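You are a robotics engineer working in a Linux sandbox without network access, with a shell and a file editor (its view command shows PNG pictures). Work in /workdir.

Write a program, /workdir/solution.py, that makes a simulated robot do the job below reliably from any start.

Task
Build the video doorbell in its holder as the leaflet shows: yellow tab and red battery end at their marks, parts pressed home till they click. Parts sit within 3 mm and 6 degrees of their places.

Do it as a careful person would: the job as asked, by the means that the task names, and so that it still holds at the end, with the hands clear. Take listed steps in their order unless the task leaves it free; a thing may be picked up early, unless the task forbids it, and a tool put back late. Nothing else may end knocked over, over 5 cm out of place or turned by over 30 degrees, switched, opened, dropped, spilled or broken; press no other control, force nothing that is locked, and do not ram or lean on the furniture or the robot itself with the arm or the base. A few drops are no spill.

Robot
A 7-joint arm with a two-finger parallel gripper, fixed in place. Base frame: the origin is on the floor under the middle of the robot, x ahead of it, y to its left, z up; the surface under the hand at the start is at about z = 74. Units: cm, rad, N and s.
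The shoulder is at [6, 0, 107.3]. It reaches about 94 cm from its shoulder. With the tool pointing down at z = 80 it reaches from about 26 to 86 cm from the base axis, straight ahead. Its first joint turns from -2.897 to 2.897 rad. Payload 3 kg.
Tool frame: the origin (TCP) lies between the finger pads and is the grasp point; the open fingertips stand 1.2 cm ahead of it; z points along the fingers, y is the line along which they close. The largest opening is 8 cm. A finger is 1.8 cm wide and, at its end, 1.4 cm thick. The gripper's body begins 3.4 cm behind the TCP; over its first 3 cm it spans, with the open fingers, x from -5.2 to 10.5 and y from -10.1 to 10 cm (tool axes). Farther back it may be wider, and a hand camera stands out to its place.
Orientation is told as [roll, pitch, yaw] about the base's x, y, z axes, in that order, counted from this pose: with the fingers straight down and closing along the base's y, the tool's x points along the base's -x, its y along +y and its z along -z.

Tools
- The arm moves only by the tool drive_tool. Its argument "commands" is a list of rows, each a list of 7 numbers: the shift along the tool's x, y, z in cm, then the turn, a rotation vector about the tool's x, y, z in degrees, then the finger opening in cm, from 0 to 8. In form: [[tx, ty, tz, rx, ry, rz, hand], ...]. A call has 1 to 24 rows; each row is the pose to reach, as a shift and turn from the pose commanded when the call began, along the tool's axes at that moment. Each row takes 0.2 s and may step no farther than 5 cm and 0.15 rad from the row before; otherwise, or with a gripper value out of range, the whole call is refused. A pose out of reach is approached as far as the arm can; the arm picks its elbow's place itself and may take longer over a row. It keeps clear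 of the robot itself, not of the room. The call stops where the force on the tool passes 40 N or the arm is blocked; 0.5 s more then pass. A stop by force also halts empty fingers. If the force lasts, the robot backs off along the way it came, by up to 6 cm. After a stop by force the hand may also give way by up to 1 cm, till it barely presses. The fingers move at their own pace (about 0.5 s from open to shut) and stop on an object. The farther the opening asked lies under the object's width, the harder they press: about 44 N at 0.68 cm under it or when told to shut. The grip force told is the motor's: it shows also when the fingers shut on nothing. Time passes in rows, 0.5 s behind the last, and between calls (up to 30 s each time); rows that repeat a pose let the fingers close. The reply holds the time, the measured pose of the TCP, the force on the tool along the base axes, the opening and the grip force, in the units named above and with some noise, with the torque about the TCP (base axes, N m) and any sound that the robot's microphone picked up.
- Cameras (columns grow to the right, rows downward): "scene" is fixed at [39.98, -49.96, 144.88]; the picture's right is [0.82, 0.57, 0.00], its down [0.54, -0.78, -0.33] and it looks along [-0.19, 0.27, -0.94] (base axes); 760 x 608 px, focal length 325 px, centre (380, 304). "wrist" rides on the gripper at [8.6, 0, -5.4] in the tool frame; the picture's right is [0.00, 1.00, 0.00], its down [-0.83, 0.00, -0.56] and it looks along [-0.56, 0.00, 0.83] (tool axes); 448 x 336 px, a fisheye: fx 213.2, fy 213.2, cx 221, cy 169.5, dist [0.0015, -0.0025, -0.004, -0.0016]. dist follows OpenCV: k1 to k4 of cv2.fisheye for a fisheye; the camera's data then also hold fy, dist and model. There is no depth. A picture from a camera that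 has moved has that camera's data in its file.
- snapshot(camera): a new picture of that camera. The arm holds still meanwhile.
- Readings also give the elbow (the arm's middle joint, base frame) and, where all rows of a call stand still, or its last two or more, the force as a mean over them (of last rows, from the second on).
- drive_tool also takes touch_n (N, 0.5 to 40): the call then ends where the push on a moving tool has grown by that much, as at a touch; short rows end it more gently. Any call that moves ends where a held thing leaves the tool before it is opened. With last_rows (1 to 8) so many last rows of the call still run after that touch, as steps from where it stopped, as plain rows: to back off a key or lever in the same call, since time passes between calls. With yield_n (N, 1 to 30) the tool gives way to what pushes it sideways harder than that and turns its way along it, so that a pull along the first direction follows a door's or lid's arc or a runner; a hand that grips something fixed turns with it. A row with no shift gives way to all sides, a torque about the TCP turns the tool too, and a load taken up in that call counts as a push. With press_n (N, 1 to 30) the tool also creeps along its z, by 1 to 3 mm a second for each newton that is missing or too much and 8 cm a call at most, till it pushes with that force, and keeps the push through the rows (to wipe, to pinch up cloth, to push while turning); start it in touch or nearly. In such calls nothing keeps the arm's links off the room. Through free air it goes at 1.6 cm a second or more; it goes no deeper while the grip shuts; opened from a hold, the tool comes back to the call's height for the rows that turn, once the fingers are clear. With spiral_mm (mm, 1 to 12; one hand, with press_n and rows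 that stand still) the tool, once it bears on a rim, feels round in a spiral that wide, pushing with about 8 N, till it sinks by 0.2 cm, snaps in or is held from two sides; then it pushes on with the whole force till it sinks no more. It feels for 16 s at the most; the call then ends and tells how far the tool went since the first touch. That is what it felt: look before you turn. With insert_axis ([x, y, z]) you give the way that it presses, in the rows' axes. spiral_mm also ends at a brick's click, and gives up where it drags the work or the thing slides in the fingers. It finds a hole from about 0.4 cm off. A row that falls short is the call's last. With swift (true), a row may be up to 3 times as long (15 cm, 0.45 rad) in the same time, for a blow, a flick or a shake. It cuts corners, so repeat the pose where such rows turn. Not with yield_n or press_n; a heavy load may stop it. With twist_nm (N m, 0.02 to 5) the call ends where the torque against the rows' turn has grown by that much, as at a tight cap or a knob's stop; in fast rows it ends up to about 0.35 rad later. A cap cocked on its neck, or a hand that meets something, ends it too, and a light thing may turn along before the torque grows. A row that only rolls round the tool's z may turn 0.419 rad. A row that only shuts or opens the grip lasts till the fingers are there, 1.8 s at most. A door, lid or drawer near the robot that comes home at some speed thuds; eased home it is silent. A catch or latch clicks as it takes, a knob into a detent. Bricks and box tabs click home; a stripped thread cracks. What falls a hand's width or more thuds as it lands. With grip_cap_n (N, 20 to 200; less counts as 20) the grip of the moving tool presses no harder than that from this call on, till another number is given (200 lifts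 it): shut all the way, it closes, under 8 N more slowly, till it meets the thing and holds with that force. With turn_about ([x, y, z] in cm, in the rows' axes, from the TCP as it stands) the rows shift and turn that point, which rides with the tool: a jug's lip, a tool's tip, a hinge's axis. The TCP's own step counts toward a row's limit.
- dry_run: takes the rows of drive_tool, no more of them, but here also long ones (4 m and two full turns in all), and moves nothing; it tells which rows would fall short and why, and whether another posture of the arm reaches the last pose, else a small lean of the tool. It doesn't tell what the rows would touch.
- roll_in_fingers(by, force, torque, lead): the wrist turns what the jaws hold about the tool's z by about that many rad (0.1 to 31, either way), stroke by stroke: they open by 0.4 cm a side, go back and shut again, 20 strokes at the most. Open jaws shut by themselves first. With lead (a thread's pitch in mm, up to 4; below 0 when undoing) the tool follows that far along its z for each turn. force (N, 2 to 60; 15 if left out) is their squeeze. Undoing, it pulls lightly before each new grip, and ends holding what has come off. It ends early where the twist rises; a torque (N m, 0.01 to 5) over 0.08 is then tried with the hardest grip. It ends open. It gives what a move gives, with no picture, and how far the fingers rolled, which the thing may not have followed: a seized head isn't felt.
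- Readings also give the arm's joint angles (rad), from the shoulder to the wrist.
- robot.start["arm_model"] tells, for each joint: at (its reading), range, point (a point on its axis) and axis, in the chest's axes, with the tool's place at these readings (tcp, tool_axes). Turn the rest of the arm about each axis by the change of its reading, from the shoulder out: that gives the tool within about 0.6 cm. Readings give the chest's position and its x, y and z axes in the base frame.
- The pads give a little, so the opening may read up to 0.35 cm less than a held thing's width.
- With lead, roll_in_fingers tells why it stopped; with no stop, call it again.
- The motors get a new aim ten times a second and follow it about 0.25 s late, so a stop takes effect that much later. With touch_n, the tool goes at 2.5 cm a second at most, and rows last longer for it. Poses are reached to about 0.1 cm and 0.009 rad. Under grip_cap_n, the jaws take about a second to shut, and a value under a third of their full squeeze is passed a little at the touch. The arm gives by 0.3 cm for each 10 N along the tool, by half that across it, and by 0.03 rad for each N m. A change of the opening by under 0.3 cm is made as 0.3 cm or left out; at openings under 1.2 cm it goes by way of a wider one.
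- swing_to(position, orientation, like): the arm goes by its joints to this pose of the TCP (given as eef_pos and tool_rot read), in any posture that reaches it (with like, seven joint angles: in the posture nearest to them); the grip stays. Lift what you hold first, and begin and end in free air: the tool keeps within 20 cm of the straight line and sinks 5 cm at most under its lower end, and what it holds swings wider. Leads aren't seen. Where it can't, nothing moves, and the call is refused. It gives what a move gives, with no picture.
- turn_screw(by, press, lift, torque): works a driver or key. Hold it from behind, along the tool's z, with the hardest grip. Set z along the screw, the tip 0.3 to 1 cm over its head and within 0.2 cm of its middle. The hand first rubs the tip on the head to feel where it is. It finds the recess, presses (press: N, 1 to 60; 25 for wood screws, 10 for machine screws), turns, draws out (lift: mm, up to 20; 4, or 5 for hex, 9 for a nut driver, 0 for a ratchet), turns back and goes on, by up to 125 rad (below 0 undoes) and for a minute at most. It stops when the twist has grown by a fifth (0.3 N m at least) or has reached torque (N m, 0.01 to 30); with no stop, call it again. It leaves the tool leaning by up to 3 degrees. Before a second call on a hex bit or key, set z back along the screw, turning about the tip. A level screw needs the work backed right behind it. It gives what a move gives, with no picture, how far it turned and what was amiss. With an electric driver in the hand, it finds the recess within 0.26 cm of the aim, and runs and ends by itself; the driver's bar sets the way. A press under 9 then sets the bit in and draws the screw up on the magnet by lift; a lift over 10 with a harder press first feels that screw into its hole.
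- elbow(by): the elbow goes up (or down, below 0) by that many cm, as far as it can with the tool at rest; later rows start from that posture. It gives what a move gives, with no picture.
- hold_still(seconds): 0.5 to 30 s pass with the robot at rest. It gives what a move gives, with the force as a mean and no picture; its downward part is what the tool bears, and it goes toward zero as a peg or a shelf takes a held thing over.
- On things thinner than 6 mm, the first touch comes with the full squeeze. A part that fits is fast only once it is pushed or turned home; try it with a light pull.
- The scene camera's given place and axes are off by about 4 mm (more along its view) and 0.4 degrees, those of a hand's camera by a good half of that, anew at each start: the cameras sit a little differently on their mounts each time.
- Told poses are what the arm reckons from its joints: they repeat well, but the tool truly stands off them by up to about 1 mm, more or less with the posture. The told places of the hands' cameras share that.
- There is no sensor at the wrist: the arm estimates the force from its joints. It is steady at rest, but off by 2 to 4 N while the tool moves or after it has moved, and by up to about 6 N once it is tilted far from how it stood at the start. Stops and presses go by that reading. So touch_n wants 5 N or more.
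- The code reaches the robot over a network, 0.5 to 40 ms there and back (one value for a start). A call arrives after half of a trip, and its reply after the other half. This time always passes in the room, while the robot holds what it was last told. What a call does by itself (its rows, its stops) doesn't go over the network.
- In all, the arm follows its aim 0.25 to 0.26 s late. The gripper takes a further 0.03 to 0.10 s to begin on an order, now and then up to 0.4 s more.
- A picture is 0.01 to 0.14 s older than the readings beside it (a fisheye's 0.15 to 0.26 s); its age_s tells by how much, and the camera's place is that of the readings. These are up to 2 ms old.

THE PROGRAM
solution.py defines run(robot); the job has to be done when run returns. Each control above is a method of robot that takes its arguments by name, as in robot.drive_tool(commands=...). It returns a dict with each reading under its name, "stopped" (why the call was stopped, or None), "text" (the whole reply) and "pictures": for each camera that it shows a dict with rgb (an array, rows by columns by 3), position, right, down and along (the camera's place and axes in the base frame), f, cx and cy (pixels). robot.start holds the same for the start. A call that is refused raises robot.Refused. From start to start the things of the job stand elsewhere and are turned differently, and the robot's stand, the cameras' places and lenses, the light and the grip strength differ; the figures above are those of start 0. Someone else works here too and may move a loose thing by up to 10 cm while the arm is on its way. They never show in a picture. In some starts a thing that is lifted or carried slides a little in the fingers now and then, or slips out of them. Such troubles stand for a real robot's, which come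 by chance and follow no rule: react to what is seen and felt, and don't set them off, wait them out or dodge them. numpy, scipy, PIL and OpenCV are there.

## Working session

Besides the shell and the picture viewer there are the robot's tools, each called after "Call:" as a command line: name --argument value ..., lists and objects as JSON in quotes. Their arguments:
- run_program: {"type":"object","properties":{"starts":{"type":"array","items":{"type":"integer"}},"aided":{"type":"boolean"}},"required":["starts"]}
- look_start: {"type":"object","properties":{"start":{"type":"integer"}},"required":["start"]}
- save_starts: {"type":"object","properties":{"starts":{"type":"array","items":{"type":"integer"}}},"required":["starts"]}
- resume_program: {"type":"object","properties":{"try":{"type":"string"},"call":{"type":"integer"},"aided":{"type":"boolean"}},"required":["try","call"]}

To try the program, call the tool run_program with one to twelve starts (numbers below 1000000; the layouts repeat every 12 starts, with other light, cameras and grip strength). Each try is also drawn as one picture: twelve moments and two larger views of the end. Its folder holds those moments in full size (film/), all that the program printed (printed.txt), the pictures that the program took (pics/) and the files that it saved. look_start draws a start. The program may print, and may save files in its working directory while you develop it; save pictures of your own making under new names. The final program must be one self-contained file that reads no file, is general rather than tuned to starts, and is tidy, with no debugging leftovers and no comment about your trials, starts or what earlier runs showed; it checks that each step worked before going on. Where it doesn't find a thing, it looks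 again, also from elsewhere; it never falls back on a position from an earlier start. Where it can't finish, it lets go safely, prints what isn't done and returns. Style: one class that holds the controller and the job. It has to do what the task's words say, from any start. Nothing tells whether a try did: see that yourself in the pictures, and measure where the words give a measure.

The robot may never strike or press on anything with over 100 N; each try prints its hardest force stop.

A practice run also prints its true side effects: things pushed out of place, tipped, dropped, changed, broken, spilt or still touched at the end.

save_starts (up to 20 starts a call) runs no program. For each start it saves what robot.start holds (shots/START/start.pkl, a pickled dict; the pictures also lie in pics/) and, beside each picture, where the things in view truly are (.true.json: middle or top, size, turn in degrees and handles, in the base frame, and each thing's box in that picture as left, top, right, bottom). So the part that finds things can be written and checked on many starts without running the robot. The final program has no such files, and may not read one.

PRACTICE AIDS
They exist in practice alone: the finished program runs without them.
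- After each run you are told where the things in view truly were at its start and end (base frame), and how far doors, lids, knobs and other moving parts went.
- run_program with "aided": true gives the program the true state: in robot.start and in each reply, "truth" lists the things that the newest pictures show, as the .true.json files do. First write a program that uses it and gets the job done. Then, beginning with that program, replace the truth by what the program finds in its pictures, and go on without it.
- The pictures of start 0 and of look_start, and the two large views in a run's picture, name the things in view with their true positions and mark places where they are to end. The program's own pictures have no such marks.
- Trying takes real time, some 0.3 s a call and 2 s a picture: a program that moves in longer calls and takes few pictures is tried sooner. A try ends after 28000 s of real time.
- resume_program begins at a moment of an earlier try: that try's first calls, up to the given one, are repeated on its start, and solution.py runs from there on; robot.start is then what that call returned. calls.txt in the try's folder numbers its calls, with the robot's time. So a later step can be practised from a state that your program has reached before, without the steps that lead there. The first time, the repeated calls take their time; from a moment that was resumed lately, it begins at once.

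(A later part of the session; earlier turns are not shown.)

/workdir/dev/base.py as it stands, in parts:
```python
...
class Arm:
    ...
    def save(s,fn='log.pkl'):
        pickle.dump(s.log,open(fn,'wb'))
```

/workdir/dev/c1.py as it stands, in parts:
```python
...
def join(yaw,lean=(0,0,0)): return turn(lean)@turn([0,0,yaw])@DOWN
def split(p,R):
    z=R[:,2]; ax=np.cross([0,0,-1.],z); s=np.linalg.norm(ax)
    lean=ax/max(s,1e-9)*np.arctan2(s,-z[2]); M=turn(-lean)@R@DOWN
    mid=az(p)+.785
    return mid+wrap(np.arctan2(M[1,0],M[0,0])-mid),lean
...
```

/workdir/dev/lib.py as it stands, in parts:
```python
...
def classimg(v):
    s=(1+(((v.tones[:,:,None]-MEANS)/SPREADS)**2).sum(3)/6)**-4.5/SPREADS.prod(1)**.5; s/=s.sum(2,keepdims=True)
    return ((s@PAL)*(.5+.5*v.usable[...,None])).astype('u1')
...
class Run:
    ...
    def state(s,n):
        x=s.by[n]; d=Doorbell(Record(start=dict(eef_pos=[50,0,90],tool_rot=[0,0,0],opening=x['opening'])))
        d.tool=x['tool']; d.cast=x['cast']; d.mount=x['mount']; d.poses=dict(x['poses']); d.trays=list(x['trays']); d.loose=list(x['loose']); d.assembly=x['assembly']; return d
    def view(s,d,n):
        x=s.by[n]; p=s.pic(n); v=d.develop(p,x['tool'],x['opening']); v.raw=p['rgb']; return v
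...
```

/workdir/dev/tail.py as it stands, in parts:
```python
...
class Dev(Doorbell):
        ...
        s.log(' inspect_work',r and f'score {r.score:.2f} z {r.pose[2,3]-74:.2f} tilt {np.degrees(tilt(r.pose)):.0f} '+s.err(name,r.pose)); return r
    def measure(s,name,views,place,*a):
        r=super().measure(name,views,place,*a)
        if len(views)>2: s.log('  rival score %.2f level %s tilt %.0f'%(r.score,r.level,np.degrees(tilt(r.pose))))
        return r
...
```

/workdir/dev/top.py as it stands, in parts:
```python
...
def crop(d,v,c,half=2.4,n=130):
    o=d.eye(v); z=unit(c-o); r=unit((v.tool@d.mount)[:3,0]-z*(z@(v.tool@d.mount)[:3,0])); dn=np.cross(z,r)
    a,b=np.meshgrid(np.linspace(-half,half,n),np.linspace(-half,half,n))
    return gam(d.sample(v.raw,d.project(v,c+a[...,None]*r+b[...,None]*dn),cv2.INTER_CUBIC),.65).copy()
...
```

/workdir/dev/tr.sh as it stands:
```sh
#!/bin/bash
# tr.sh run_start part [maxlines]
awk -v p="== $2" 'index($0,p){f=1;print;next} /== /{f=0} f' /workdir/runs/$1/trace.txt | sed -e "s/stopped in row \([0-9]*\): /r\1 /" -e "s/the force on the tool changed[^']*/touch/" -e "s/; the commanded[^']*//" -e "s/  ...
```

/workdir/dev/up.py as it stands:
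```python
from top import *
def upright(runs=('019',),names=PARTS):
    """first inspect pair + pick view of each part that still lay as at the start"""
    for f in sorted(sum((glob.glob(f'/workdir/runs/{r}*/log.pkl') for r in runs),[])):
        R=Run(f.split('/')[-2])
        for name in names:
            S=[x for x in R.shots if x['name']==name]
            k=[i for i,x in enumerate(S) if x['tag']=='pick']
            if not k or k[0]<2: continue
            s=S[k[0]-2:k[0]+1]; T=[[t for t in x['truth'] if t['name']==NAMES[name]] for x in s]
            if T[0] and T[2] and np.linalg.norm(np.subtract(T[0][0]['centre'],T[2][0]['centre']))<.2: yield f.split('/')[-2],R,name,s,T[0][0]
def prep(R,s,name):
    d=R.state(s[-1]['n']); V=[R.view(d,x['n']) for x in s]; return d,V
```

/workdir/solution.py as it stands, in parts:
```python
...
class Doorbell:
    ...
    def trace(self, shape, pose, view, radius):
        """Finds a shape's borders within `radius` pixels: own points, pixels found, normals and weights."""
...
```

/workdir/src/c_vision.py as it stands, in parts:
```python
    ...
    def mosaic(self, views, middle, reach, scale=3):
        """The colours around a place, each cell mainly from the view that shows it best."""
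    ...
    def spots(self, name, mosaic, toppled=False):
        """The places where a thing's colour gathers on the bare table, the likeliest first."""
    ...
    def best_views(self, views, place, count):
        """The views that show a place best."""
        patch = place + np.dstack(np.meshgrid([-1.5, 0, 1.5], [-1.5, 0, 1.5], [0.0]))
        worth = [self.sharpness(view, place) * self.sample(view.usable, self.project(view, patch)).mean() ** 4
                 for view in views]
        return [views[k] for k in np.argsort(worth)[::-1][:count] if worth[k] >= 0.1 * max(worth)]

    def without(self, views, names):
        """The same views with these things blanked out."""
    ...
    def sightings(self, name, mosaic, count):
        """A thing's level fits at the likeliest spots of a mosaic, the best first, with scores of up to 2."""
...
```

Call:
run_program --starts '[60,61,62,63,64,65,66,67,68,69,70,71]' --aided true

```text
start 60: the program ran to its end; ended at 518 s after 284 calls; force stops 0; side effects: none; picture: runs/022_start60/film.png
truly, at the start (base frame, cm): doorbell board middle [67.6, -28.6, 76.4], turned 134.0 degrees; speaker middle [55.1, -41.5, 75.6], turned -153.0 degrees; light ring middle [9.6, -70.4, 76.0], turned -91.0 degrees; lens seal middle [35.7, -39.2, 74.8], turned 79.0 degrees; doorbell module middle [26.6, -37.8, 75.0], turned 155.0 degrees; battery middle [27.2, -30.5, 74.8], turned 112.0 degrees; bell button middle [33.2, -57.6, 75.3], turned -71.0 degrees; doorbell cover middle [17.6, -63.1, 76.0], turned -137.0 degrees; lens bezel middle [68.3, -39.5, 74.5], turned -95.0 degrees; doorbell shell middle [38.0, -47.9, 75.4], turned -135.0 degrees; kit tray middle [55.4, -30.6, 74.8], turned -135.0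 degrees
truly, at the end (base frame, cm): light ring middle [35.1, -50.9, 76.9], turned 18.0 degrees; bell button middle [35.0, -50.9, 77.3], turned 84.0 degrees; doorbell cover middle [38.0, -48.0, 76.9], turned -135.0 degrees; lens bezel middle [41.0, -45.0, 78.4], turned -32.0 degrees; doorbell shell middle [38.0, -48.0, 75.4], turned -135.0 degrees; kit tray middle [55.4, -30.6, 74.8], turned -135.0 degrees; leaflet middle [55.0, -69.4, 87.3], turned -125.0 degrees; kit tray middle [14.2, -61.5, 74.8], turned -134.0 degrees
The doorbell is built.

start 61: the program ran to its end; ended at 426 s after 264 calls; force stops 0; side effects: none; picture: runs/022_start61/film.png
truly, at the start (base frame, cm): doorbell board middle [61.0, 21.8, 75.5], turned 67.0 degrees; speaker middle [59.7, 31.2, 75.6], turned -26.0 degrees; light ring middle [75.7, -21.5, 75.2], turned -11.0 degrees; lens seal middle [57.7, -30.6, 75.6], turned 38.0 degrees; doorbell module middle [48.3, -0.7, 75.0], turned 48.0 degrees; battery middle [42.2, 27.6, 74.8], turned -134.0 degrees; bell button middle [39.5, -6.3, 74.9], turned 95.0 degrees; doorbell cover middle [64.4, -25.3, 76.0], turned -93.0 degrees; lens bezel middle [63.0, 14.9, 75.3], turned -104.0 degrees; kit tray middle [60.8, -26.5, 74.8], turned -90.0 degrees; doorbell shell middle [60.8, -2.0, 75.4], turned -90.0 degrees
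truly, at the end (base frame, cm): light ring middle [60.9, -6.1, 76.9], turned 77.0 degrees; bell button middle [60.8, -6.2, 77.3], turned 160.0 degrees; doorbell cover middle [60.8, -2.0, 76.9], turned -90.0 degrees; lens bezel middle [60.8, 2.2, 78.4], turned -41.0 degrees; doorbell shell middle [60.8, -2.0, 75.4], turned -90.0 degrees; leaflet middle [85.7, 9.5, 87.3], turned -88.0 degrees; kit tray middle [60.8, -26.5, 74.8], turned -90.0 degrees; kit tray middle [62.0, 22.3, 74.8], turned -89.0 degrees
The doorbell is built.

start 62: the program ran to its end; ended at 550 s after 330 calls; force stops 0; side effects: none; picture: runs/022_start62/film.png
truly, at the start (base frame, cm): doorbell board middle [60.7, 27.6, 74.7], turned 6.0 degrees; speaker middle [76.4, -3.0, 74.8], turned -131.0 degrees; light ring middle [68.4, -25.0, 75.2], turned 160.0 degrees; lens seal middle [75.5, -8.2, 74.8], turned -121.0 degrees; doorbell module middle [77.7, -20.0, 75.0], turned -106.0 degrees; battery middle [51.8, 10.4, 74.8], turned -19.0 degrees; bell button middle [57.8, -41.7, 75.7], turned 152.0 degrees; doorbell cover middle [54.1, -12.7, 75.2], turned 113.0 degrees; lens bezel middle [38.6, 9.7, 74.5], turned -150.0 degrees; kit tray middle [52.5, -36.1, 74.8], turned -98.0 degrees
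truly, at the end (base frame, cm): light ring middle [65.8, -16.3, 76.9], turned -41.0 degrees; bell button middle [65.7, -16.3, 77.3], turned -108.0 degrees; doorbell cover middle [65.8, -12.0, 76.9], turned -90.0 degrees; lens bezel middle [65.8, -7.8, 78.4], turned -78.0 degrees; doorbell shell middle [65.8, -12.0, 75.4], turned -90.0 degrees; leaflet middle [91.8, -8.3, 87.3], turned -90.0 degrees; kit tray middle [65.8, 12.5, 74.8], turned -90.0 degrees; kit tray middle [52.5, -36.1, 74.8], turned -98.0 degrees
Setback: the light ring slid in the fingers.
Setback: the light ring slipped out of the fingers.
The doorbell is built.

start 63: the program ran to its end; ended at 254 s after 141 calls; force stops 0; side effects: none; picture: runs/022_start63/film.png
truly, at the start (base frame, cm): doorbell board middle [19.9, 70.0, 76.0], turned -141.0 degrees; speaker middle [38.7, 76.5, 74.8], turned 131.0 degrees; light ring middle [68.2, 20.6, 76.0], turned -154.0 degrees; lens seal middle [43.2, 35.9, 74.8], turned 38.0 degrees; doorbell module middle [37.2, 41.5, 75.0], turned 139.0 degrees; battery middle [55.9, 60.8, 74.8], turned -66.0 degrees; bell button middle [33.9, 44.8, 74.9], turned -133.0 degrees; doorbell cover middle [68.5, 32.6, 76.0], turned -68.0 degrees; lens bezel middle [17.3, 40.0, 74.5], turned -162.0 degrees; kit tray middle [27.1, 66.0, 74.8], turned -45.0 degrees
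truly, at the end (base frame, cm): doorbell board middle [44.5, 48.7, 76.2], turned -45.0 degrees; speaker middle [38.7, 76.5, 74.8], turned 131.0 degrees; light ring middle [68.2, 20.6, 76.0], turned -154.0 degrees; lens seal middle [43.2, 35.9, 74.8], turned 38.0 degrees; doorbell module middle [41.5, 51.7, 76.7], turned -45.0 degrees; battery middle [44.0, 49.1, 76.6], turned -45.0 degrees; bell button middle [33.9, 44.8, 74.9], turned -133.0 degrees; doorbell cover middle [68.5, 32.6, 76.0], turned -68.0 degrees; doorbell shell middle [44.4, 48.7, 75.4], turned -45.0 degrees; kit tray middle [27.1, 66.0, 74.8], turned -45.0 degrees; leaflet middle [69.9, 65.9, 87.3], turned -46.0 degrees; kit tray middle [65.8, 30.0, 74.8], turned -65.0 degrees
ution.py", line 1383, in inspect_work
    r=super().inspect_work(name)
  File "solution.py", line 1027, in inspect_work
    return self.best_of((self.measure(name, views, spot, aloft=True) for spot in spots), 0.75)
           ~~~~~~~~~~~~^^^^^^^^^^^^^^^^^^^^^^^^^^^^^^^^^^^^^^^^^^^^^^^^^^^^^^^^^^^^^^^^^^^^^^^
  File "solution.py", line 989, in best_of
    for fit in filter(None, fits):
               ~~~~~~^^^^^^^^^^^^
  File "solution.py", line 1027, in <genexpr>
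    return self.best_of((self.measure(name, views, spot, aloft=True) for spot in spots), 0.75)
                         ~~~~~~~~~~~~^^^^^^^^^^^^^^^^^^^^^^^^^^^^^^^
TypeError: Dev.measure() got an unexpected keyword argument 'aloft'

start 64: the program ran to its end; ended at 809 s after 429 calls; force stops 0; side effects: none; picture: runs/022_start64/film.png
truly, at the start (base frame, cm): doorbell board middle [72.8, 50.5, 76.4], turned 174.0 degrees; speaker middle [62.2, 18.7, 74.8], turned -48.0 degrees; light ring middle [84.7, -17.1, 75.2], turned -129.0 degrees; lens seal middle [47.7, -20.3, 74.8], turned -66.0 degrees; doorbell module middle [82.8, 13.4, 75.0], turned 44.0 degrees; battery middle [65.0, 34.9, 75.6], turned -96.0 degrees; bell button middle [79.6, 18.0, 74.9], turned 9.0 degrees; doorbell cover middle [74.2, -11.8, 76.0], turned -93.0 degrees; lens bezel middle [60.3, 23.6, 74.5], turned 168.0 degrees; kit tray middle [64.6, 40.7, 74.8], turned -89.0 degrees
truly, at the end (base frame, cm): light ring middle [70.9, 8.8, 76.9], turned -55.0 degrees; bell button middle [70.9, 8.8, 77.3], turned 66.0 degrees; doorbell cover middle [70.8, 13.0, 76.9], turned -90.0 degrees; lens bezel middle [70.8, 17.2, 78.4], turned -156.0 degrees; doorbell shell middle [70.8, 13.0, 75.4], turned -90.0 degrees; leaflet middle [99.2, 10.3, 87.3], turned -87.0 degrees; kit tray middle [70.5, -12.9, 74.8], turned -90.0 degrees; kit tray middle [64.6, 40.7, 74.8], turned -89.0 degrees
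Setback: the board slipped out of the fingers.
Setback: the module slipped out of the fingers.
Setback: the bezel slipped out of the fingers.
The doorbell is built.

start 65: the program ran to its end; ended at 533 s after 322 calls; force stops 0; side effects: none; picture: runs/022_start65/film.png
truly, at the start (base frame, cm): doorbell board middle [68.5, 9.4, 76.4], turned -96.0 degrees; speaker middle [45.8, 25.9, 74.8], turned 47.0 degrees; light ring middle [36.0, -31.0, 75.2], turned 8.0 degrees; lens seal middle [42.8, -26.4, 74.8], turned 163.0 degrees; doorbell module middle [48.3, -10.1, 75.0], turned 129.0 degrees; battery middle [59.7, 30.6, 75.6], turned 6.0 degrees; bell button middle [46.7, -4.2, 74.9], turned -20.0 degrees; doorbell cover middle [65.4, -31.8, 76.0], turned -95.0 degrees; lens bezel middle [60.0, 21.6, 75.3], turned 5.0 degrees; doorbell shell middle [60.8, -7.0, 75.4], turned -90.0 degrees; leaflet middle [85.6, -1.1, 87.3], turned -86.0 degrees; kit tray middle [61.8, -32.9, 74.8], turned -92.0 degrees
truly, at the end (base frame, cm): light ring middle [60.7, -11.2, 76.9], turned 127.0 degrees; bell button middle [60.7, -11.2, 77.3], turned 48.0 degrees; doorbell cover middle [60.8, -7.0, 76.9], turned -90.0 degrees; lens bezel middle [60.8, -2.8, 78.4], turned 59.0 degrees; doorbell shell middle [60.8, -7.0, 75.4], turned -90.0 degrees; leaflet middle [85.6, -1.1, 87.3], turned -86.0 degrees; kit tray middle [61.8, -32.9, 74.8], turned -92.0 degrees; kit tray middle [62.0, 21.0, 74.8], turned -94.0 degrees
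Setback: the battery slid in the fingers.
Setback: the speaker slid in the fingers.
The doorbell is built.

start 66: the program ran to its end; ended at 592 s after 334 calls; force stops 0; side effects: none; picture: runs/022_start66/film.png
truly, at the start (base frame, cm): doorbell board middle [49.6, 53.0, 75.2], turned -13.0 degrees; light ring middle [64.8, 3.6, 75.2], turned 142.0 degrees; lens seal middle [61.3, 49.0, 74.8], turned -149.0 degrees; doorbell module middle [34.3, 63.2, 75.8], turned 162.0 degrees; battery middle [21.0, 70.1, 75.6], turned 67.0 degrees; bell button middle [74.4, 25.5, 75.7], turned 150.0 degrees; doorbell cover middle [63.7, 23.0, 76.0], turned 120.0 degrees; lens bezel middle [40.7, 35.7, 74.5], turned 140.0 degrees
truly, at the end (base frame, cm): light ring middle [50.8, 42.1, 76.9], turned 163.0 degrees; bell button middle [50.8, 42.1, 77.3], turned -120.0 degrees; doorbell cover middle [47.9, 45.1, 76.9], turned -46.0 degrees; lens bezel middle [45.0, 48.1, 78.4], turned -149.0 degrees; doorbell shell middle [47.9, 45.1, 75.4], turned -45.0 degrees; leaflet middle [62.3, 68.4, 87.3], turned -48.0 degrees; kit tray middle [63.7, 27.6, 74.8], turned -48.0 degrees; kit tray middle [27.4, 66.2, 74.8], turned -43.0 degrees
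Setback: the light ring slipped out of the fingers.
Setback: the bezel slipped out of the fingers.
The doorbell is built.

start 67: the program ran to its end; ended at 437 s after 279 calls; force stops 0; side effects: none; picture: runs/022_start67/film.png
truly, at the start (base frame, cm): doorbell board middle [21.7, 48.4, 76.4], turned 81.0 degrees; speaker middle [49.7, 57.4, 74.8], turned 119.0 degrees; light ring middle [76.5, 20.6, 76.0], turned 91.0 degrees; lens seal middle [36.5, 34.5, 74.8], turned -52.0 degrees; doorbell module middle [53.6, 51.1, 75.0], turned 57.0 degrees; battery middle [11.3, 65.4, 74.8], turned 116.0 degrees; bell button middle [40.8, 39.7, 74.9], turned -153.0 degrees; doorbell cover middle [61.3, 18.6, 76.0], turned 156.0 degrees; lens bezel middle [41.2, 66.3, 74.5], turned 179.0 degrees; kit tray middle [67.0, 22.7, 74.8], turned -15.0 degrees
truly, at the end (base frame, cm): light ring middle [50.8, 42.1, 76.9], turned -161.0 degrees; bell button middle [50.8, 42.1, 77.3], turned -94.0 degrees; doorbell cover middle [47.9, 45.1, 76.9], turned -45.0 degrees; lens bezel middle [45.0, 48.1, 78.4], turned -134.0 degrees; doorbell shell middle [47.9, 45.1, 75.4], turned -45.0 degrees; leaflet middle [64.4, 68.5, 87.3], turned -44.0 degrees; kit tray middle [27.5, 56.8, 74.8], turned -49.0 degrees; kit tray middle [67.0, 22.7, 74.8], turned -15.0 degrees
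Setback: the fingers did not close on the seal as planned.
The doorbell is built.

start 68: the program ran to its end; ended at 516 s after 284 calls; force stops 0; side effects: none; picture: runs/022_start68/film.png
truly, at the start (base frame, cm): doorbell board middle [59.4, 23.9, 76.0], turned -9.0 degrees; speaker middle [49.5, 12.6, 74.8], turned 143.0 degrees; light ring middle [47.4, -3.9, 75.2], turned 117.0 degrees; lens seal middle [58.3, -45.3, 74.8], turned -140.0 degrees; doorbell module middle [68.9, 2.4, 75.0], turned 146.0 degrees; battery middle [66.9, 16.5, 75.6], turned -102.0 degrees; bell button middle [50.0, 1.3, 74.9], turned 150.0 degrees; doorbell cover middle [58.4, -25.3, 76.0], turned 154.0 degrees; lens bezel middle [48.7, 7.2, 74.5], turned -21.0 degrees; doorbell shell middle [60.8, -2.0, 75.4], turned -90.0 degrees; kit tray middle [64.2, 25.8, 74.8], turned -93.0 degrees
truly, at the end (base frame, cm): light ring middle [60.8, -6.2, 76.9], turned -165.0 degrees; bell button middle [60.8, -6.2, 77.3], turned -141.0 degrees; doorbell cover middle [60.8, -2.0, 76.9], turned -90.0 degrees; lens bezel middle [60.8, 2.2, 78.4], turned 39.0 degrees; doorbell shell middle [60.8, -2.0, 75.4], turned -90.0 degrees; leaflet middle [86.3, -11.0, 87.3], turned -86.0 degrees; kit tray middle [59.9, -25.4, 74.8], turned -90.0 degrees; kit tray middle [64.2, 25.8, 74.8], turned -93.0 degrees
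The doorbell is built.

start 69: the program ran to its end; ended at 472 s after 268 calls; force stops 0; side effects: none; picture: runs/022_start69/film.png
truly, at the start (base frame, cm): doorbell board middle [54.9, 21.3, 76.4], turned -142.0 degrees; speaker middle [66.9, 34.5, 75.6], turned 118.0 degrees; light ring middle [82.7, -19.3, 75.2], turned -83.0 degrees; lens seal middle [51.0, -6.7, 74.8], turned 133.0 degrees; doorbell module middle [49.8, 11.9, 75.0], turned -129.0 degrees; battery middle [63.3, 40.2, 75.6], turned -43.0 degrees; bell button middle [59.5, -7.3, 75.3], turned -70.0 degrees; doorbell cover middle [54.6, -25.2, 76.0], turned -38.0 degrees; lens bezel middle [72.0, 8.6, 74.5], turned -177.0 degrees; kit tray middle [57.2, -24.3, 74.8], turned -71.0 degrees
truly, at the end (base frame, cm): light ring middle [60.8, -1.3, 76.9], turned 1.0 degrees; bell button middle [60.7, -1.3, 77.3], turned -64.0 degrees; doorbell cover middle [60.8, 3.0, 76.9], turned -90.0 degrees; lens bezel middle [60.8, 7.2, 78.4], turned -113.0 degrees; doorbell shell middle [60.8, 3.0, 75.4], turned -90.0 degrees; leaflet middle [88.4, 13.7, 87.3], turned -91.0 degrees; kit tray middle [57.2, -24.3, 74.8], turned -71.0 degrees; kit tray middle [62.9, 30.8, 74.8], turned -104.0 degrees
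The doorbell is built.

start 70: the program ran to its end; ended at 582 s after 317 calls; force stops 0; side effects: none; picture: runs/022_start70/film.png
truly, at the start (base frame, cm): doorbell board middle [18.4, 55.1, 75.6], turned 160.0 degrees; speaker middle [39.2, 51.1, 74.8], turned 170.0 degrees; light ring middle [37.8, 41.8, 75.2], turned -76.0 degrees; lens seal middle [46.8, 32.0, 74.8], turned -21.0 degrees; doorbell module middle [51.7, 61.2, 75.0], turned 158.0 degrees; battery middle [24.7, 82.9, 74.8], turned 83.0 degrees; bell button middle [54.9, 47.1, 74.9], turned -171.0 degrees; doorbell cover middle [69.9, 32.9, 76.0], turned -48.0 degrees; lens bezel middle [31.2, 52.8, 75.3], turned -8.0 degrees; kit tray middle [30.6, 62.4, 74.8], turned -45.0 degrees; doorbell shell middle [47.9, 45.1, 75.4], turned -45.0 degrees
truly, at the end (base frame, cm): light ring middle [50.9, 42.1, 76.9], turned 2.0 degrees; bell button middle [50.9, 42.1, 77.3], turned -100.0 degrees; doorbell cover middle [48.0, 45.1, 76.9], turned -45.0 degrees; lens bezel middle [45.0, 48.1, 78.4], turned 71.0 degrees; doorbell shell middle [48.0, 45.1, 75.4], turned -45.0 degrees; kit tray middle [30.6, 62.4, 74.8], turned -45.0 degrees; leaflet middle [72.8, 59.6, 87.3], turned -47.0 degrees; kit tray middle [68.2, 29.5, 74.8], turned -45.0 degrees
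Setback: the module slipped out of the fingers.
The doorbell is built.

start 71: the program ran to its end; ended at 547 s after 316 calls; force stops 0; side effects: none; picture: runs/022_start71/film.png
truly, at the start (base frame, cm): doorbell board middle [46.2, 33.8, 74.7], turned 129.0 degrees; speaker middle [62.9, 47.4, 74.8], turned 158.0 degrees; light ring middle [75.6, 27.0, 75.2], turned -69.0 degrees; lens seal middle [64.6, 41.4, 74.8], turned -33.0 degrees; doorbell module middle [55.3, 52.1, 75.0], turned -166.0 degrees; battery middle [33.7, 50.3, 75.6], turned -55.0 degrees; bell button middle [56.1, 28.1, 74.9], turned -119.0 degrees; doorbell cover middle [70.4, 20.6, 76.0], turned 157.0 degrees; lens bezel middle [14.3, 49.6, 74.5], turned 59.0 degrees; kit tray middle [34.1, 58.9, 74.8], turned -45.0 degrees
truly, at the end (base frame, cm): light ring middle [54.5, 38.6, 76.9], turned 29.0 degrees; bell button middle [54.4, 38.6, 77.3], turned -117.0 degrees; doorbell cover middle [51.4, 41.6, 76.9], turned -45.0 degrees; lens bezel middle [48.5, 44.5, 78.4], turned 97.0 degrees; doorbell shell middle [51.4, 41.6, 75.4], turned -45.0 degrees; leaflet middle [72.7, 59.0, 87.3], turned -42.0 degrees; kit tray middle [34.1, 59.0, 74.8], turned -45.0 degrees; kit tray middle [66.8, 19.3, 74.8], turned -43.0 degrees
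Setback: the speaker slipped out of the fingers.
The doorbell is built.
```

```bash
cd /workdir/dev; export OMP_NUM_THREADS=1 OPENBLAS_NUM_THREADS=1
sed -i 's/def measure(s,name,views,place,\*a):/def measure(s,name,views,place,*a,**k):/; s/super().measure(name,views,place,\*a)/super().measure(name,views,place,*a,**k)/' tail.py
python sm.py 022; ./tr.sh 022_start63 speaker 12; head -5 ../runs/022_start63/trace.txt; ./tr.sh 022_start67 seal 14; for p in board module bezel; do ./tr.sh 022_start64 $p 24; done
```

```text
022_start60 518.1s boa:D mod:Dp bat:Dp spe:nDs but:D lig:D sea:D cov:Dp bez:Dp
022_start61 426.3s boa:D mod:Dp bat:Dp spe:?D but:Dp lig:D sea:D cov:Dp bez:Dp
022_start62 550.4s boa:nD mod:Dp bat:Dp spe:nD but:Ds lig:D(0.65)!slid ?#D!slip D sea:D cov:Dp bez:Dp
022_start63 254.2s boa:?D mod:Dp bat:nDp spe:?
022_start64 808.9s boa:nD!slip wnD mod:nD!slip Dp bat:Dp spe:Ds but:Dp lig:nD sea:D cov:Dp bez:?#D!slip Dp
022_start65 533.4s boa:nD mod:Dp bat:D(0.65)!slid Dp spe:D(0.55)!slid D but:Dp lig:D sea:D cov:Dp bez:Dp
022_start66 591.6s boa:nD mod:Dp bat:Dp spe:D but:D(0.86)p lig:D!slip <90>nDs sea:D cov:Dp bez:?#D!slip Dp
022_start67 436.8s boa:D mod:Dp bat:Dp spe:D but:Dp lig:D sea:D!close D cov:Dp bez:Dp
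022_start68 516.0s boa:D mod:nDp bat:Dp spe:D but:Dp lig:Ds sea:D cov:Dp bez:Dp
022_start69 472.1s boa:D mod:Dp bat:Dp spe:Ds but:Dp lig:Ds sea:D cov:Dp bez:Dp
022_start70 582.2s boa:D mod:?#D!slip Dp bat:nDp spe:nDs but:D(0.82)p lig:D sea:D cov:Dp bez:Dp
022_start71 547.0s boa:D mod:nDp bat:Dp spe:nD!slip Ds but:Dp lig:D sea:D cov:Dsp bez:Dp
137 250.4 == speaker
141 254.2 pick o 8.0
141 254.2 end 402 s real 62 cpu
  5   8.1    elbow -0.112 
 14  18.0    elbow 0.365 
 44  69.9 holder 44.41 48.66 74.00 |0.1 -0.0 -45.0 [err 0.0 -0.0 -0.4 y-0 true tilt 0] mount 8.27 0.06 -5.20 |-27.0 -26.6 87.2 trays 2 missing ['speaker']
 44  69.9 == board
 48  74.2  inspect [19.9 70.1] score 1.60 level False z 1.25 tilt 5 [err -0.0 0.0 -0.1 y-0 true tilt 5]
190 301.4 == seal
194 305.2 inspect [36.5 34.5] score 1.90 level True z 0.01 tilt 0 [err -0.0 -0.0 0.0 y0 true tilt 0]
199 313.6 pick direct True cost 1.0 lean 0 pitch 0 strain 0.0 room 0.20 kind 0 [err -0.0 -0.0 0.0 y0 true tilt 0] o 0.0
199 313.6 !! pick the fingers did not close on the seal as planned
210 324.9 inspect [36.5 34.5] score 1.89 level True z 0.01 tilt 0 [err -0.0 -0.1 0.0 y0 true tilt 0]
217 336.2 pick direct True cost 1.0 lean 0 pitch 0 strain 0.0 room 0.20 kind 0 [err -0.0 -0.1 0.0 y0 true tilt 0] o 0.42
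219 339.1 steady 1.00
222 344.6 call insert {'touch_n': 6} ['r13 touch'] F [-1. 0. 3.] z 5.03 o 0.42 
222 344.6 at h 2.80 xy 0.01 0.02 F 3
223 345.7 at h 2.80 xy 0.01 0.02 F 2
223 345.7 insert True
229 354.0 review [true -4.2 0.1 z2.1 y68 t0] ['agree 0.77 0.02 0.09 0.06 |1.3 -0.7 -0.1']
 43 68.6 == board
 47 72.8 inspect [73.1 50.4] score 1.82 level True z 1.71 tilt 0 [err 0.2 -0.0 -0.0 y0 true tilt 0]
 54 99.1 pick direct False cost 4.6 lean 10 pitch 10 strain 0.1 room 0.33 kind 1 [err 0.2 -0.0 -0.0 y0 true tilt 0] o 0.79
 58 109.2 call put_down {'touch_n': 5} ['r14 touch'] F [-0. 0. -3.] z 1.77 o 0.79 
 61 113.4 put_down tilt 0 lowest -0.11
 65 117.1 inspect [50.8 10.6] score 1.77 level True z -0.02 tilt 0 [err 0.1 -0.0 -0.1 y0 true tilt 0]
 72 130.6 pick direct True cost 0.1 lean 0 pitch 0 strain 0.0 room 0.33 kind 0 [err 0.1 -0.0 -0.1 y0 true tilt 0] o 3.67
 73 133.2 call insert {} ['r11 the held thing left the tool'] F [-1. -1. -1.] z 7.19 o 0.00 
 73 133.2 !! insert the board slipped out of the fingers
 83 149.2 inspect [67.2 13. ] score 1.27 level False z 0.43 tilt 9 [err 0.2 -0.0 -0.0 y-0 true tilt 8]
 87 157.1 inspect_work None
111 194.3 inspect [64.2 13.3] score 1.26 level False z 0.39 tilt 10 [err 0.2 -0.1 -0.1 y-0 true tilt 8]
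115 203.2 inspect [25.9 26. ] None
119 211.0 inspect [63.6 12. ] score 1.31 level False z 0.37 tilt 10 [err 0.1 -0.0 -0.1 y-0 true tilt 8]
123 220.4 elbow -0.644 
124 220.4 inspect [ 31.2 -15.4] None
128 229.3 inspect [31.6 16.3] None
130 248.3 rival score 1.42 level False tilt 9
135 257.9 pick direct False cost 3.8 lean 10 pitch 1 strain 0.0 room 0.39 kind 1 [err 0.1 -0.0 -0.1 y-0 true tilt 8] o 0.76
139 265.8 call put_down {'touch_n': 5} ['r14 touch'] F [-0. 2. -1.] z 1.77 o 0.76 
142 269.7 put_down tilt 0 lowest -0.04
146 274.6 inspect [51.4 8.4] score 1.66 level True z -0.09 tilt 0 [err 0.2 0.0 -0.1 y0 true tilt 0]
153 288.0 pick direct True cost 0.5 lean 0 pitch 0 strain 0.0 room 0.25 kind 0 [err 0.2 0.0 -0.1 y0 true tilt 0] o 3.67
155 290.6 steady 1.00
166 305.8 == module
170 309.5 inspect [83.1 13.3] score 1.56 level True z 0.04 tilt 0 [err 0.2 -0.0 0.0 y-1 true tilt 0]
172 335.1 rival score 1.61 level True tilt 0
177 354.7 pick direct False cost 3.6 lean 3 pitch 3 strain 0.0 room 0.41 kind 0 [err 0.2 -0.0 0.0 y-1 true tilt 0] o 1.3
181 363.3 call put_down {'touch_n': 5} ['r14 touch'] F [-2. -0. 2.] z 2.49 o 1.30 
184 367.3 put_down tilt 0 lowest -0.10
188 372.2 inspect [58.4 7.4] score 1.64 level True z -0.05 tilt 0 [err 0.1 -0.0 -0.1 y-0 true tilt 0]
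190 384.1 rival score 1.54 level True tilt 0
195 402.9 pick direct True cost 0.1 lean 0 pitch 0 strain 0.0 room 0.46 kind 0 [err 0.1 -0.0 -0.1 y-0 true tilt 0] o 1.3
196 407.5 call insert {} ['r21 the held thing left the tool'] F [-1. 0. -2.] z 8.17 o 0.00 
196 407.5 !! insert the module slipped out of the fingers
206 430.1 inspect [66.9 14.1] score 1.68 level True z -0.03 tilt 0 [err 0.1 -0.0 -0.1 y-2 true tilt 0]
208 442.9 rival score 1.62 level True tilt 0
213 462.8 pick direct True cost 0.1 lean 0 pitch 0 strain 0.0 room 0.46 kind 0 [err 0.1 -0.0 -0.1 y-2 true tilt 0] o 1.3
215 466.8 steady 1.00
218 472.0 call insert {'touch_n': 6} ['r10 touch'] F [-1. 0. -0.] z 4.30 o 1.30 
218 472.0 at h 1.76 xy -0.07 -0.01 F -0
219 474.9 call insert {'press_n': 28, 'insert_axis': [-0.15258829938028892, 0.04096107093532739, 0.9874406319167055]} ['snap'] F [-6. 2. 29.] z 4.12 o 1.30 
219 474.9 at h 1.58 xy -0.11 0.13 F 29
220 476.0 at h 1.60 xy -0.09 0.12 F 8
220 476.0 insert True
227 487.9 review [true -4.2 0.0 z1.7 y1 t0] ['agree 0.81 0.00 0.11 0.12 |0.8 -1.0 -0.3']
391 753.0 == bezel
395 757.0 inspect [60.5 23.6] score 1.82 level True z -0.10 tilt 0 [err 0.1 0.1 -0.1 y0 true tilt 0]
402 766.3 call pick {} ['r5 the held thing left the tool'] F [-2. 2. -2.] z 6.89 o 0.00 
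402 766.3 pick direct True cost 0.0 lean 0 pitch 0 strain 0.0 room 0.54 kind 0 [err 0.1 0.1 -0.1 y0 true tilt 0] o 0.0
402 766.3 !! pick the bezel slipped out of the fingers
408 772.6 inspect [60.4 23.7] score 1.69 level True z -0.06 tilt 0 [err 0.0 0.0 -0.0 y0 true tilt 0]
410 777.0 rival score 1.68 level True tilt 0
415 787.2 pick direct True cost 0.0 lean 0 pitch 0 strain 0.0 room 0.54 kind 0 [err 0.0 0.0 -0.0 y0 true tilt 0] o 3.29
417 789.5 steady 1.00
420 794.5 call insert {'touch_n': 6} ['r11 touch'] F [-2. 0. 0.] z 5.71 o 3.29 
420 794.5 at h 3.91 xy -0.05 0.04 F 0
421 797.4 call insert {'press_n': 28, 'insert_axis': [0.04509100590494909, 0.15550084151844365, 0.9868061053081986]} ['snap'] F [-10. -0. 28.] z 5.51 o 3.29 
421 797.4 at h 3.71 xy -0.05 0.01 F 28
422 798.5 at h 3.71 xy -0.06 0.00 F 10
422 798.5 insert True
428 807.3 review [true -4.2 0.0 z3.9 y-66 t0] ['agree 0.90 -0.04 0.01 -0.02 |-0.4 -0.4 0.1']
429 808.9 end 858 s real 229 cpu
```

```bash
cd /workdir/dev; export OMP_NUM_THREADS=1 OPENBLAS_NUM_THREADS=1
python - <<'E'
from up import *
R=Run('022_start67'); R.pc(195,200); R.pc(212,218)
R=Run('022_start63'); S=[x for x in R.shots if x['tag']=='survey']; x=[x for x in R.shots if x['name']=='board'][0]
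d=R.state(x['n']); V=[R.view(d,s['n']) for s in S]; c=np.array([38.7,76.5,74.8])
known=[n for n in d.poses if n not in d.loose or n in('board','cover')]
m=d.mosaic(d.without(V,known),d.poses['holder'][:3,3],55)
sp=d.spots('speaker',m); print(np.round(sp[:14,:2]))
for s in d.sightings('speaker',m,14): print(round(s.score,2),s.pose[:3,3].round(1))
B=d.best_views(V,c,3); ims=[crop(d,v,c,8,200) for v in B]
for v in d.without(B,known): v.raw=classimg(v); ims.append(crop(d,v,c,8,200))
Image.fromarray(np.hstack(ims)).save('/workdir/v/a.png')
E
```

```text
195 pick 6 {} t 307.9 [37.8  33.82  8.72] F [-0.  2. -0.] o 1.44 g 0.0  
197 pick 4 {} t 309.3 [37.7  33.77  4.5 ] F [-1.  0.  0.] o 1.44 g 0.0  
198 pick 7 {'touch_n': 7} t 311.2 [37.68 33.7   2.31] F [-0.  1.  1.] o 1.44 g 0.1  
199 pick 7 {'grip_cap_n': 20} t 313.6 [37.68 33.7   2.32] F [-0.  1.  1.] o 0.0 g 8.1  
200  3 {} t 314.9 [37.68 33.7   2.32] F [-0.  1.  1.] o 0.79 g 0.2  
213 pick 4 {} t 330.6 [34.15 29.97  4.47] F [-1. -0.  1.] o 1.4 g 0.0  
214 pick 7 {'touch_n': 7} t 332.6 [34.21 30.1   2.24] F [ 0.  1. -0.] o 1.4 g 0.1  
215 pick 7 {'grip_cap_n': 20} t 334.7 [34.22 30.1   2.24] F [ 0.  1. -0.] o 0.42 g 17.0  
217 pick 5 {} t 336.2 [34.21 30.08  7.71] F [-1.  1. -0.] o 0.42 g 16.8  
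218 insert 12 {} t 339.1 [43.92 47.06  7.9 ] F [-0.  0. -1.] o 0.42 g 16.9  
[[37. 42.]
 [17. 39.]
 [44. 35.]
 [39. 76.]
 [69. 21.]
 [-9. 44.]
 [ 2. 36.]
 [41. -6.]
 [54. 58.]]
```

View /workdir/v/a.png

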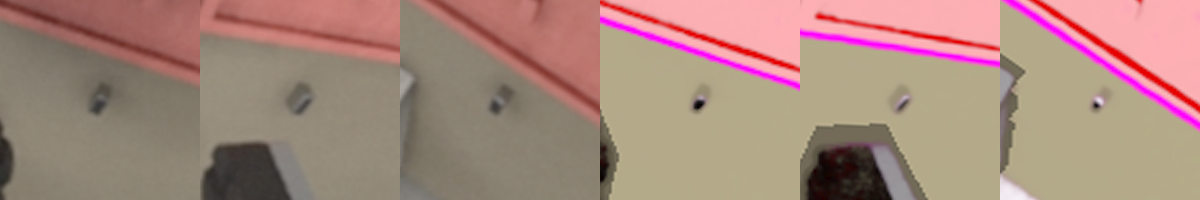

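```bash
cd /workdir/dev; cat > rv.py <<'E'
import sys,glob,re,collections
D=collections.defaultdict(list)
for f in sorted(sum((glob.glob(f'/workdir/runs/{r}*/trace.txt') for r in sys.argv[1:]),[])):
    for sec in open(f).read().split('== ')[1:]:
        m=re.findall(r'review \[true (\S+) (\S+) z(\S+) y(\S+) t(\S+)\]',sec)
        if m: D[sec.split('\n')[0]].append(list(map(float,m[-1])))
import numpy as np
for k,v in D.items():
    v=np.array(v); 
    if k=='speaker': v[:,3]=(v[:,3]+90)%180-90
    print(k,len(v),v.min(0),v.max(0))
E
python rv.py 022 019; cd /workdir/src; awk 'length>120{print FILENAME": "FNR": "length}' *.py; python -m pyflakes ../solution.py 2>&1 | head
```

```text
board 24 [ 0.  -0.1  1.5 -1.   0. ] [0.1 0.1 1.5 0.  0. ]
module 24 [-4.2 -0.1  1.7 -1.   0. ] [-4.1  0.1  1.7  2.   0. ]
battery 23 [-0.6 -0.1  1.7  0.   0. ] [-0.6  0.1  1.7  1.   0. ]
speaker 20 [ 1.8 -0.4  1.7 -1.   0. ] [ 2.  -0.2  1.7  1.   0. ]
button 19 [ 4.2e+00 -1.0e-01  2.4e+00 -1.4e+02  0.0e+00] [4.30e+00 1.00e-01 2.40e+00 1.56e+02 0.00e+00]
light ring 19 [ 4.20e+00 -1.00e-01  1.70e+00 -1.47e+02  0.00e+00] [4.30e+00 1.00e-01 1.70e+00 1.71e+02 0.00e+00]
seal 19 [-4.30e+00 -1.00e-01  2.10e+00 -1.24e+02  0.00e+00] [-4.10e+00  1.00e-01  2.10e+00  1.62e+02  0.00e+00]
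cover 19 [0.  0.  1.7 0.  0. ] [0.  0.  1.7 0.  0. ]
bezel 19 [  -4.2    0.     3.9 -104.     0. ] [-4.10e+00  1.00e-01  3.90e+00  1.53e+02  0.00e+00]
b_motion.py: 78: 122
c_vision.py: 80: 121
c_vision.py: 109: 121
c_vision.py: 224: 121
c_vision.py: 231: 121
c_vision.py: 277: 122
c_vision.py: 374: 121
c_vision.py: 388: 123
c_vision.py: 446: 125
d_search.py: 42: 121
e_job.py: 28: 121
e_job.py: 135: 126
python3.13: No module named pyflakes
```

View /workdir/runs/022_start68/film.png

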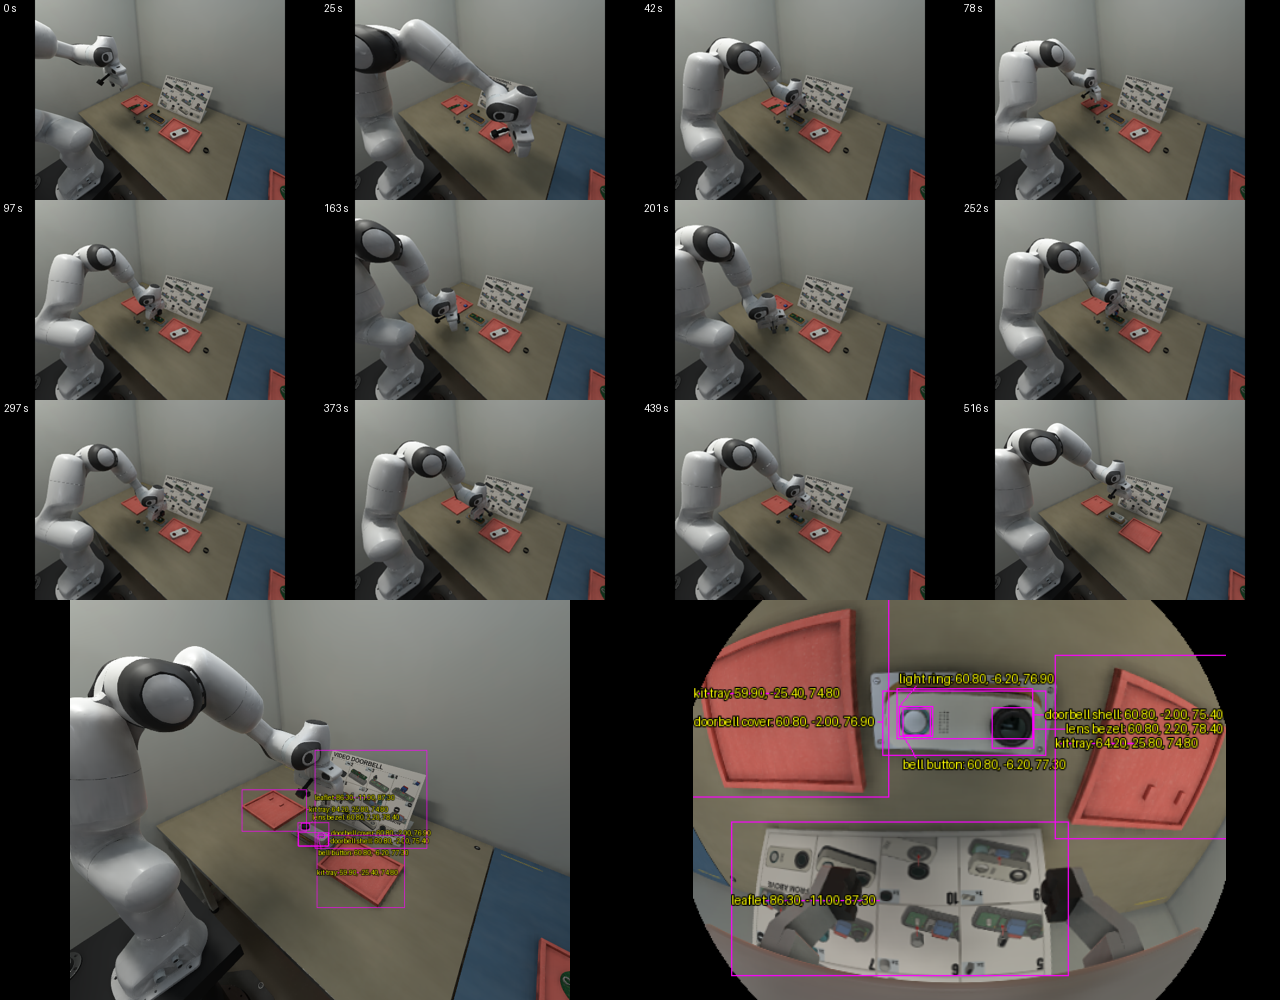

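```bash
cd /workdir/src; awk 'length>120{print FILENAME": "FNR": "$0}' *.py; python - <<'E'
import ast,glob,re
s=''.join(open(f).read() for f in sorted(glob.glob('[a-e]_*.py')))
t=ast.parse(s)
# unused locals / globals / methods
for f in ast.walk(t):
    if isinstance(f,ast.FunctionDef):
        st={n.id for n in ast.walk(f) if isinstance(n,ast.Name) and isinstance(n.ctx,ast.Store)}|{a.arg for a in f.args.args}
        ld={n.id for n in ast.walk(f) if isinstance(n,ast.Name) and isinstance(n.ctx,ast.Load)}
        u=st-ld-{'_','self'}
        if u: print(f.name,u)
        if len(re.findall(r'\b'+f.name+r'\b',s))<2: print('unused fn',f.name)
for n in set(re.findall(r'\b[A-Z][A-Z_]+\b',s)):
    if len(re.findall(r'\b'+n+r'\b',s))<2: print('unused const',n)
E
```

```text
b_motion.py: 78:             marks = [self.tool, *(outside(aside @ pose) for pose in [self.tool, *self.line(self.tool, goal, step)]), goal]
c_vision.py: 80:         distances = tones ** 2 @ SPREADS.T ** -2 - 2 * tones @ (MEANS / SPREADS ** 2).T + ((MEANS / SPREADS) ** 2).sum(1)
c_vision.py: 109:         for part in sorted(shape, key=lambda b: (-abs(local_eye[2] - b.heights[0]), -np.hypot(*(local_eye[:2] - b.at)))):
c_vision.py: 224:         points, pixels, along, normals, lines, tints = (x[shown] for x in (points, pixels, along, normals, lines, tints))
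c_vision.py: 231:         peaks = inner * (inner >= slopes[:, 2:]) * (inner >= slopes[:, :-2]) * np.exp(-0.5 * (steps[2:-2] / radius) ** 2)
c_vision.py: 277:         hull = cv2.fillConvexPoly(np.zeros_like(before.usable), cv2.convexHull(np.int32(self.project(before, points))), 1)
c_vision.py: 374:                 pose, support = self.refine(SHAPES[name], views, match.pose, (1, 1, 0.3, 0.003, 0.003, 0.1), (4, 2, 1.5))
c_vision.py: 388:         match = self.match(shape, views[1:4], [foot @ frame(turn=yaw * UP) @ slope for yaw in np.arange(-0.4, 0.41, 0.03)],
c_vision.py: 446:                 fits.append(self.fit(name, views, self.recognise(name, views, place, posture, not level, aloft).pose, level))
d_search.py: 42:         for quarter, height, ahead in ((-1, 8, 0), (-1, 15, 3), (0, 15, 2), (0, 7, 0), (1, 8, 0), (1, 15, 3), (2, 9, 0)):
e_job.py: 28:         rooms = [self.rooms([grasp.tool @ frame((0, 0, -back)) for grasp in grasps], [grasp.opening for grasp in grasps])
e_job.py: 135:         spot = spots[np.argmax(room - 0.05 * np.linalg.norm(spots - holder, axis=1) + self.random.uniform(0, 0.2, len(room)))]
unused fn run
unused fn __init__
unused const MORPH_CLOSE
unused const INTER_AREA
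unused const RETR_EXTERNAL
unused const INTER_CUBIC
unused const INTER_NEAREST
unused const INTER_LINEAR
unused const INTER_NEAREST_EXACT
unused const CHAIN_APPROX_SIMPLE
unused const MORPH_ELLIPSE
unused const TCP
```

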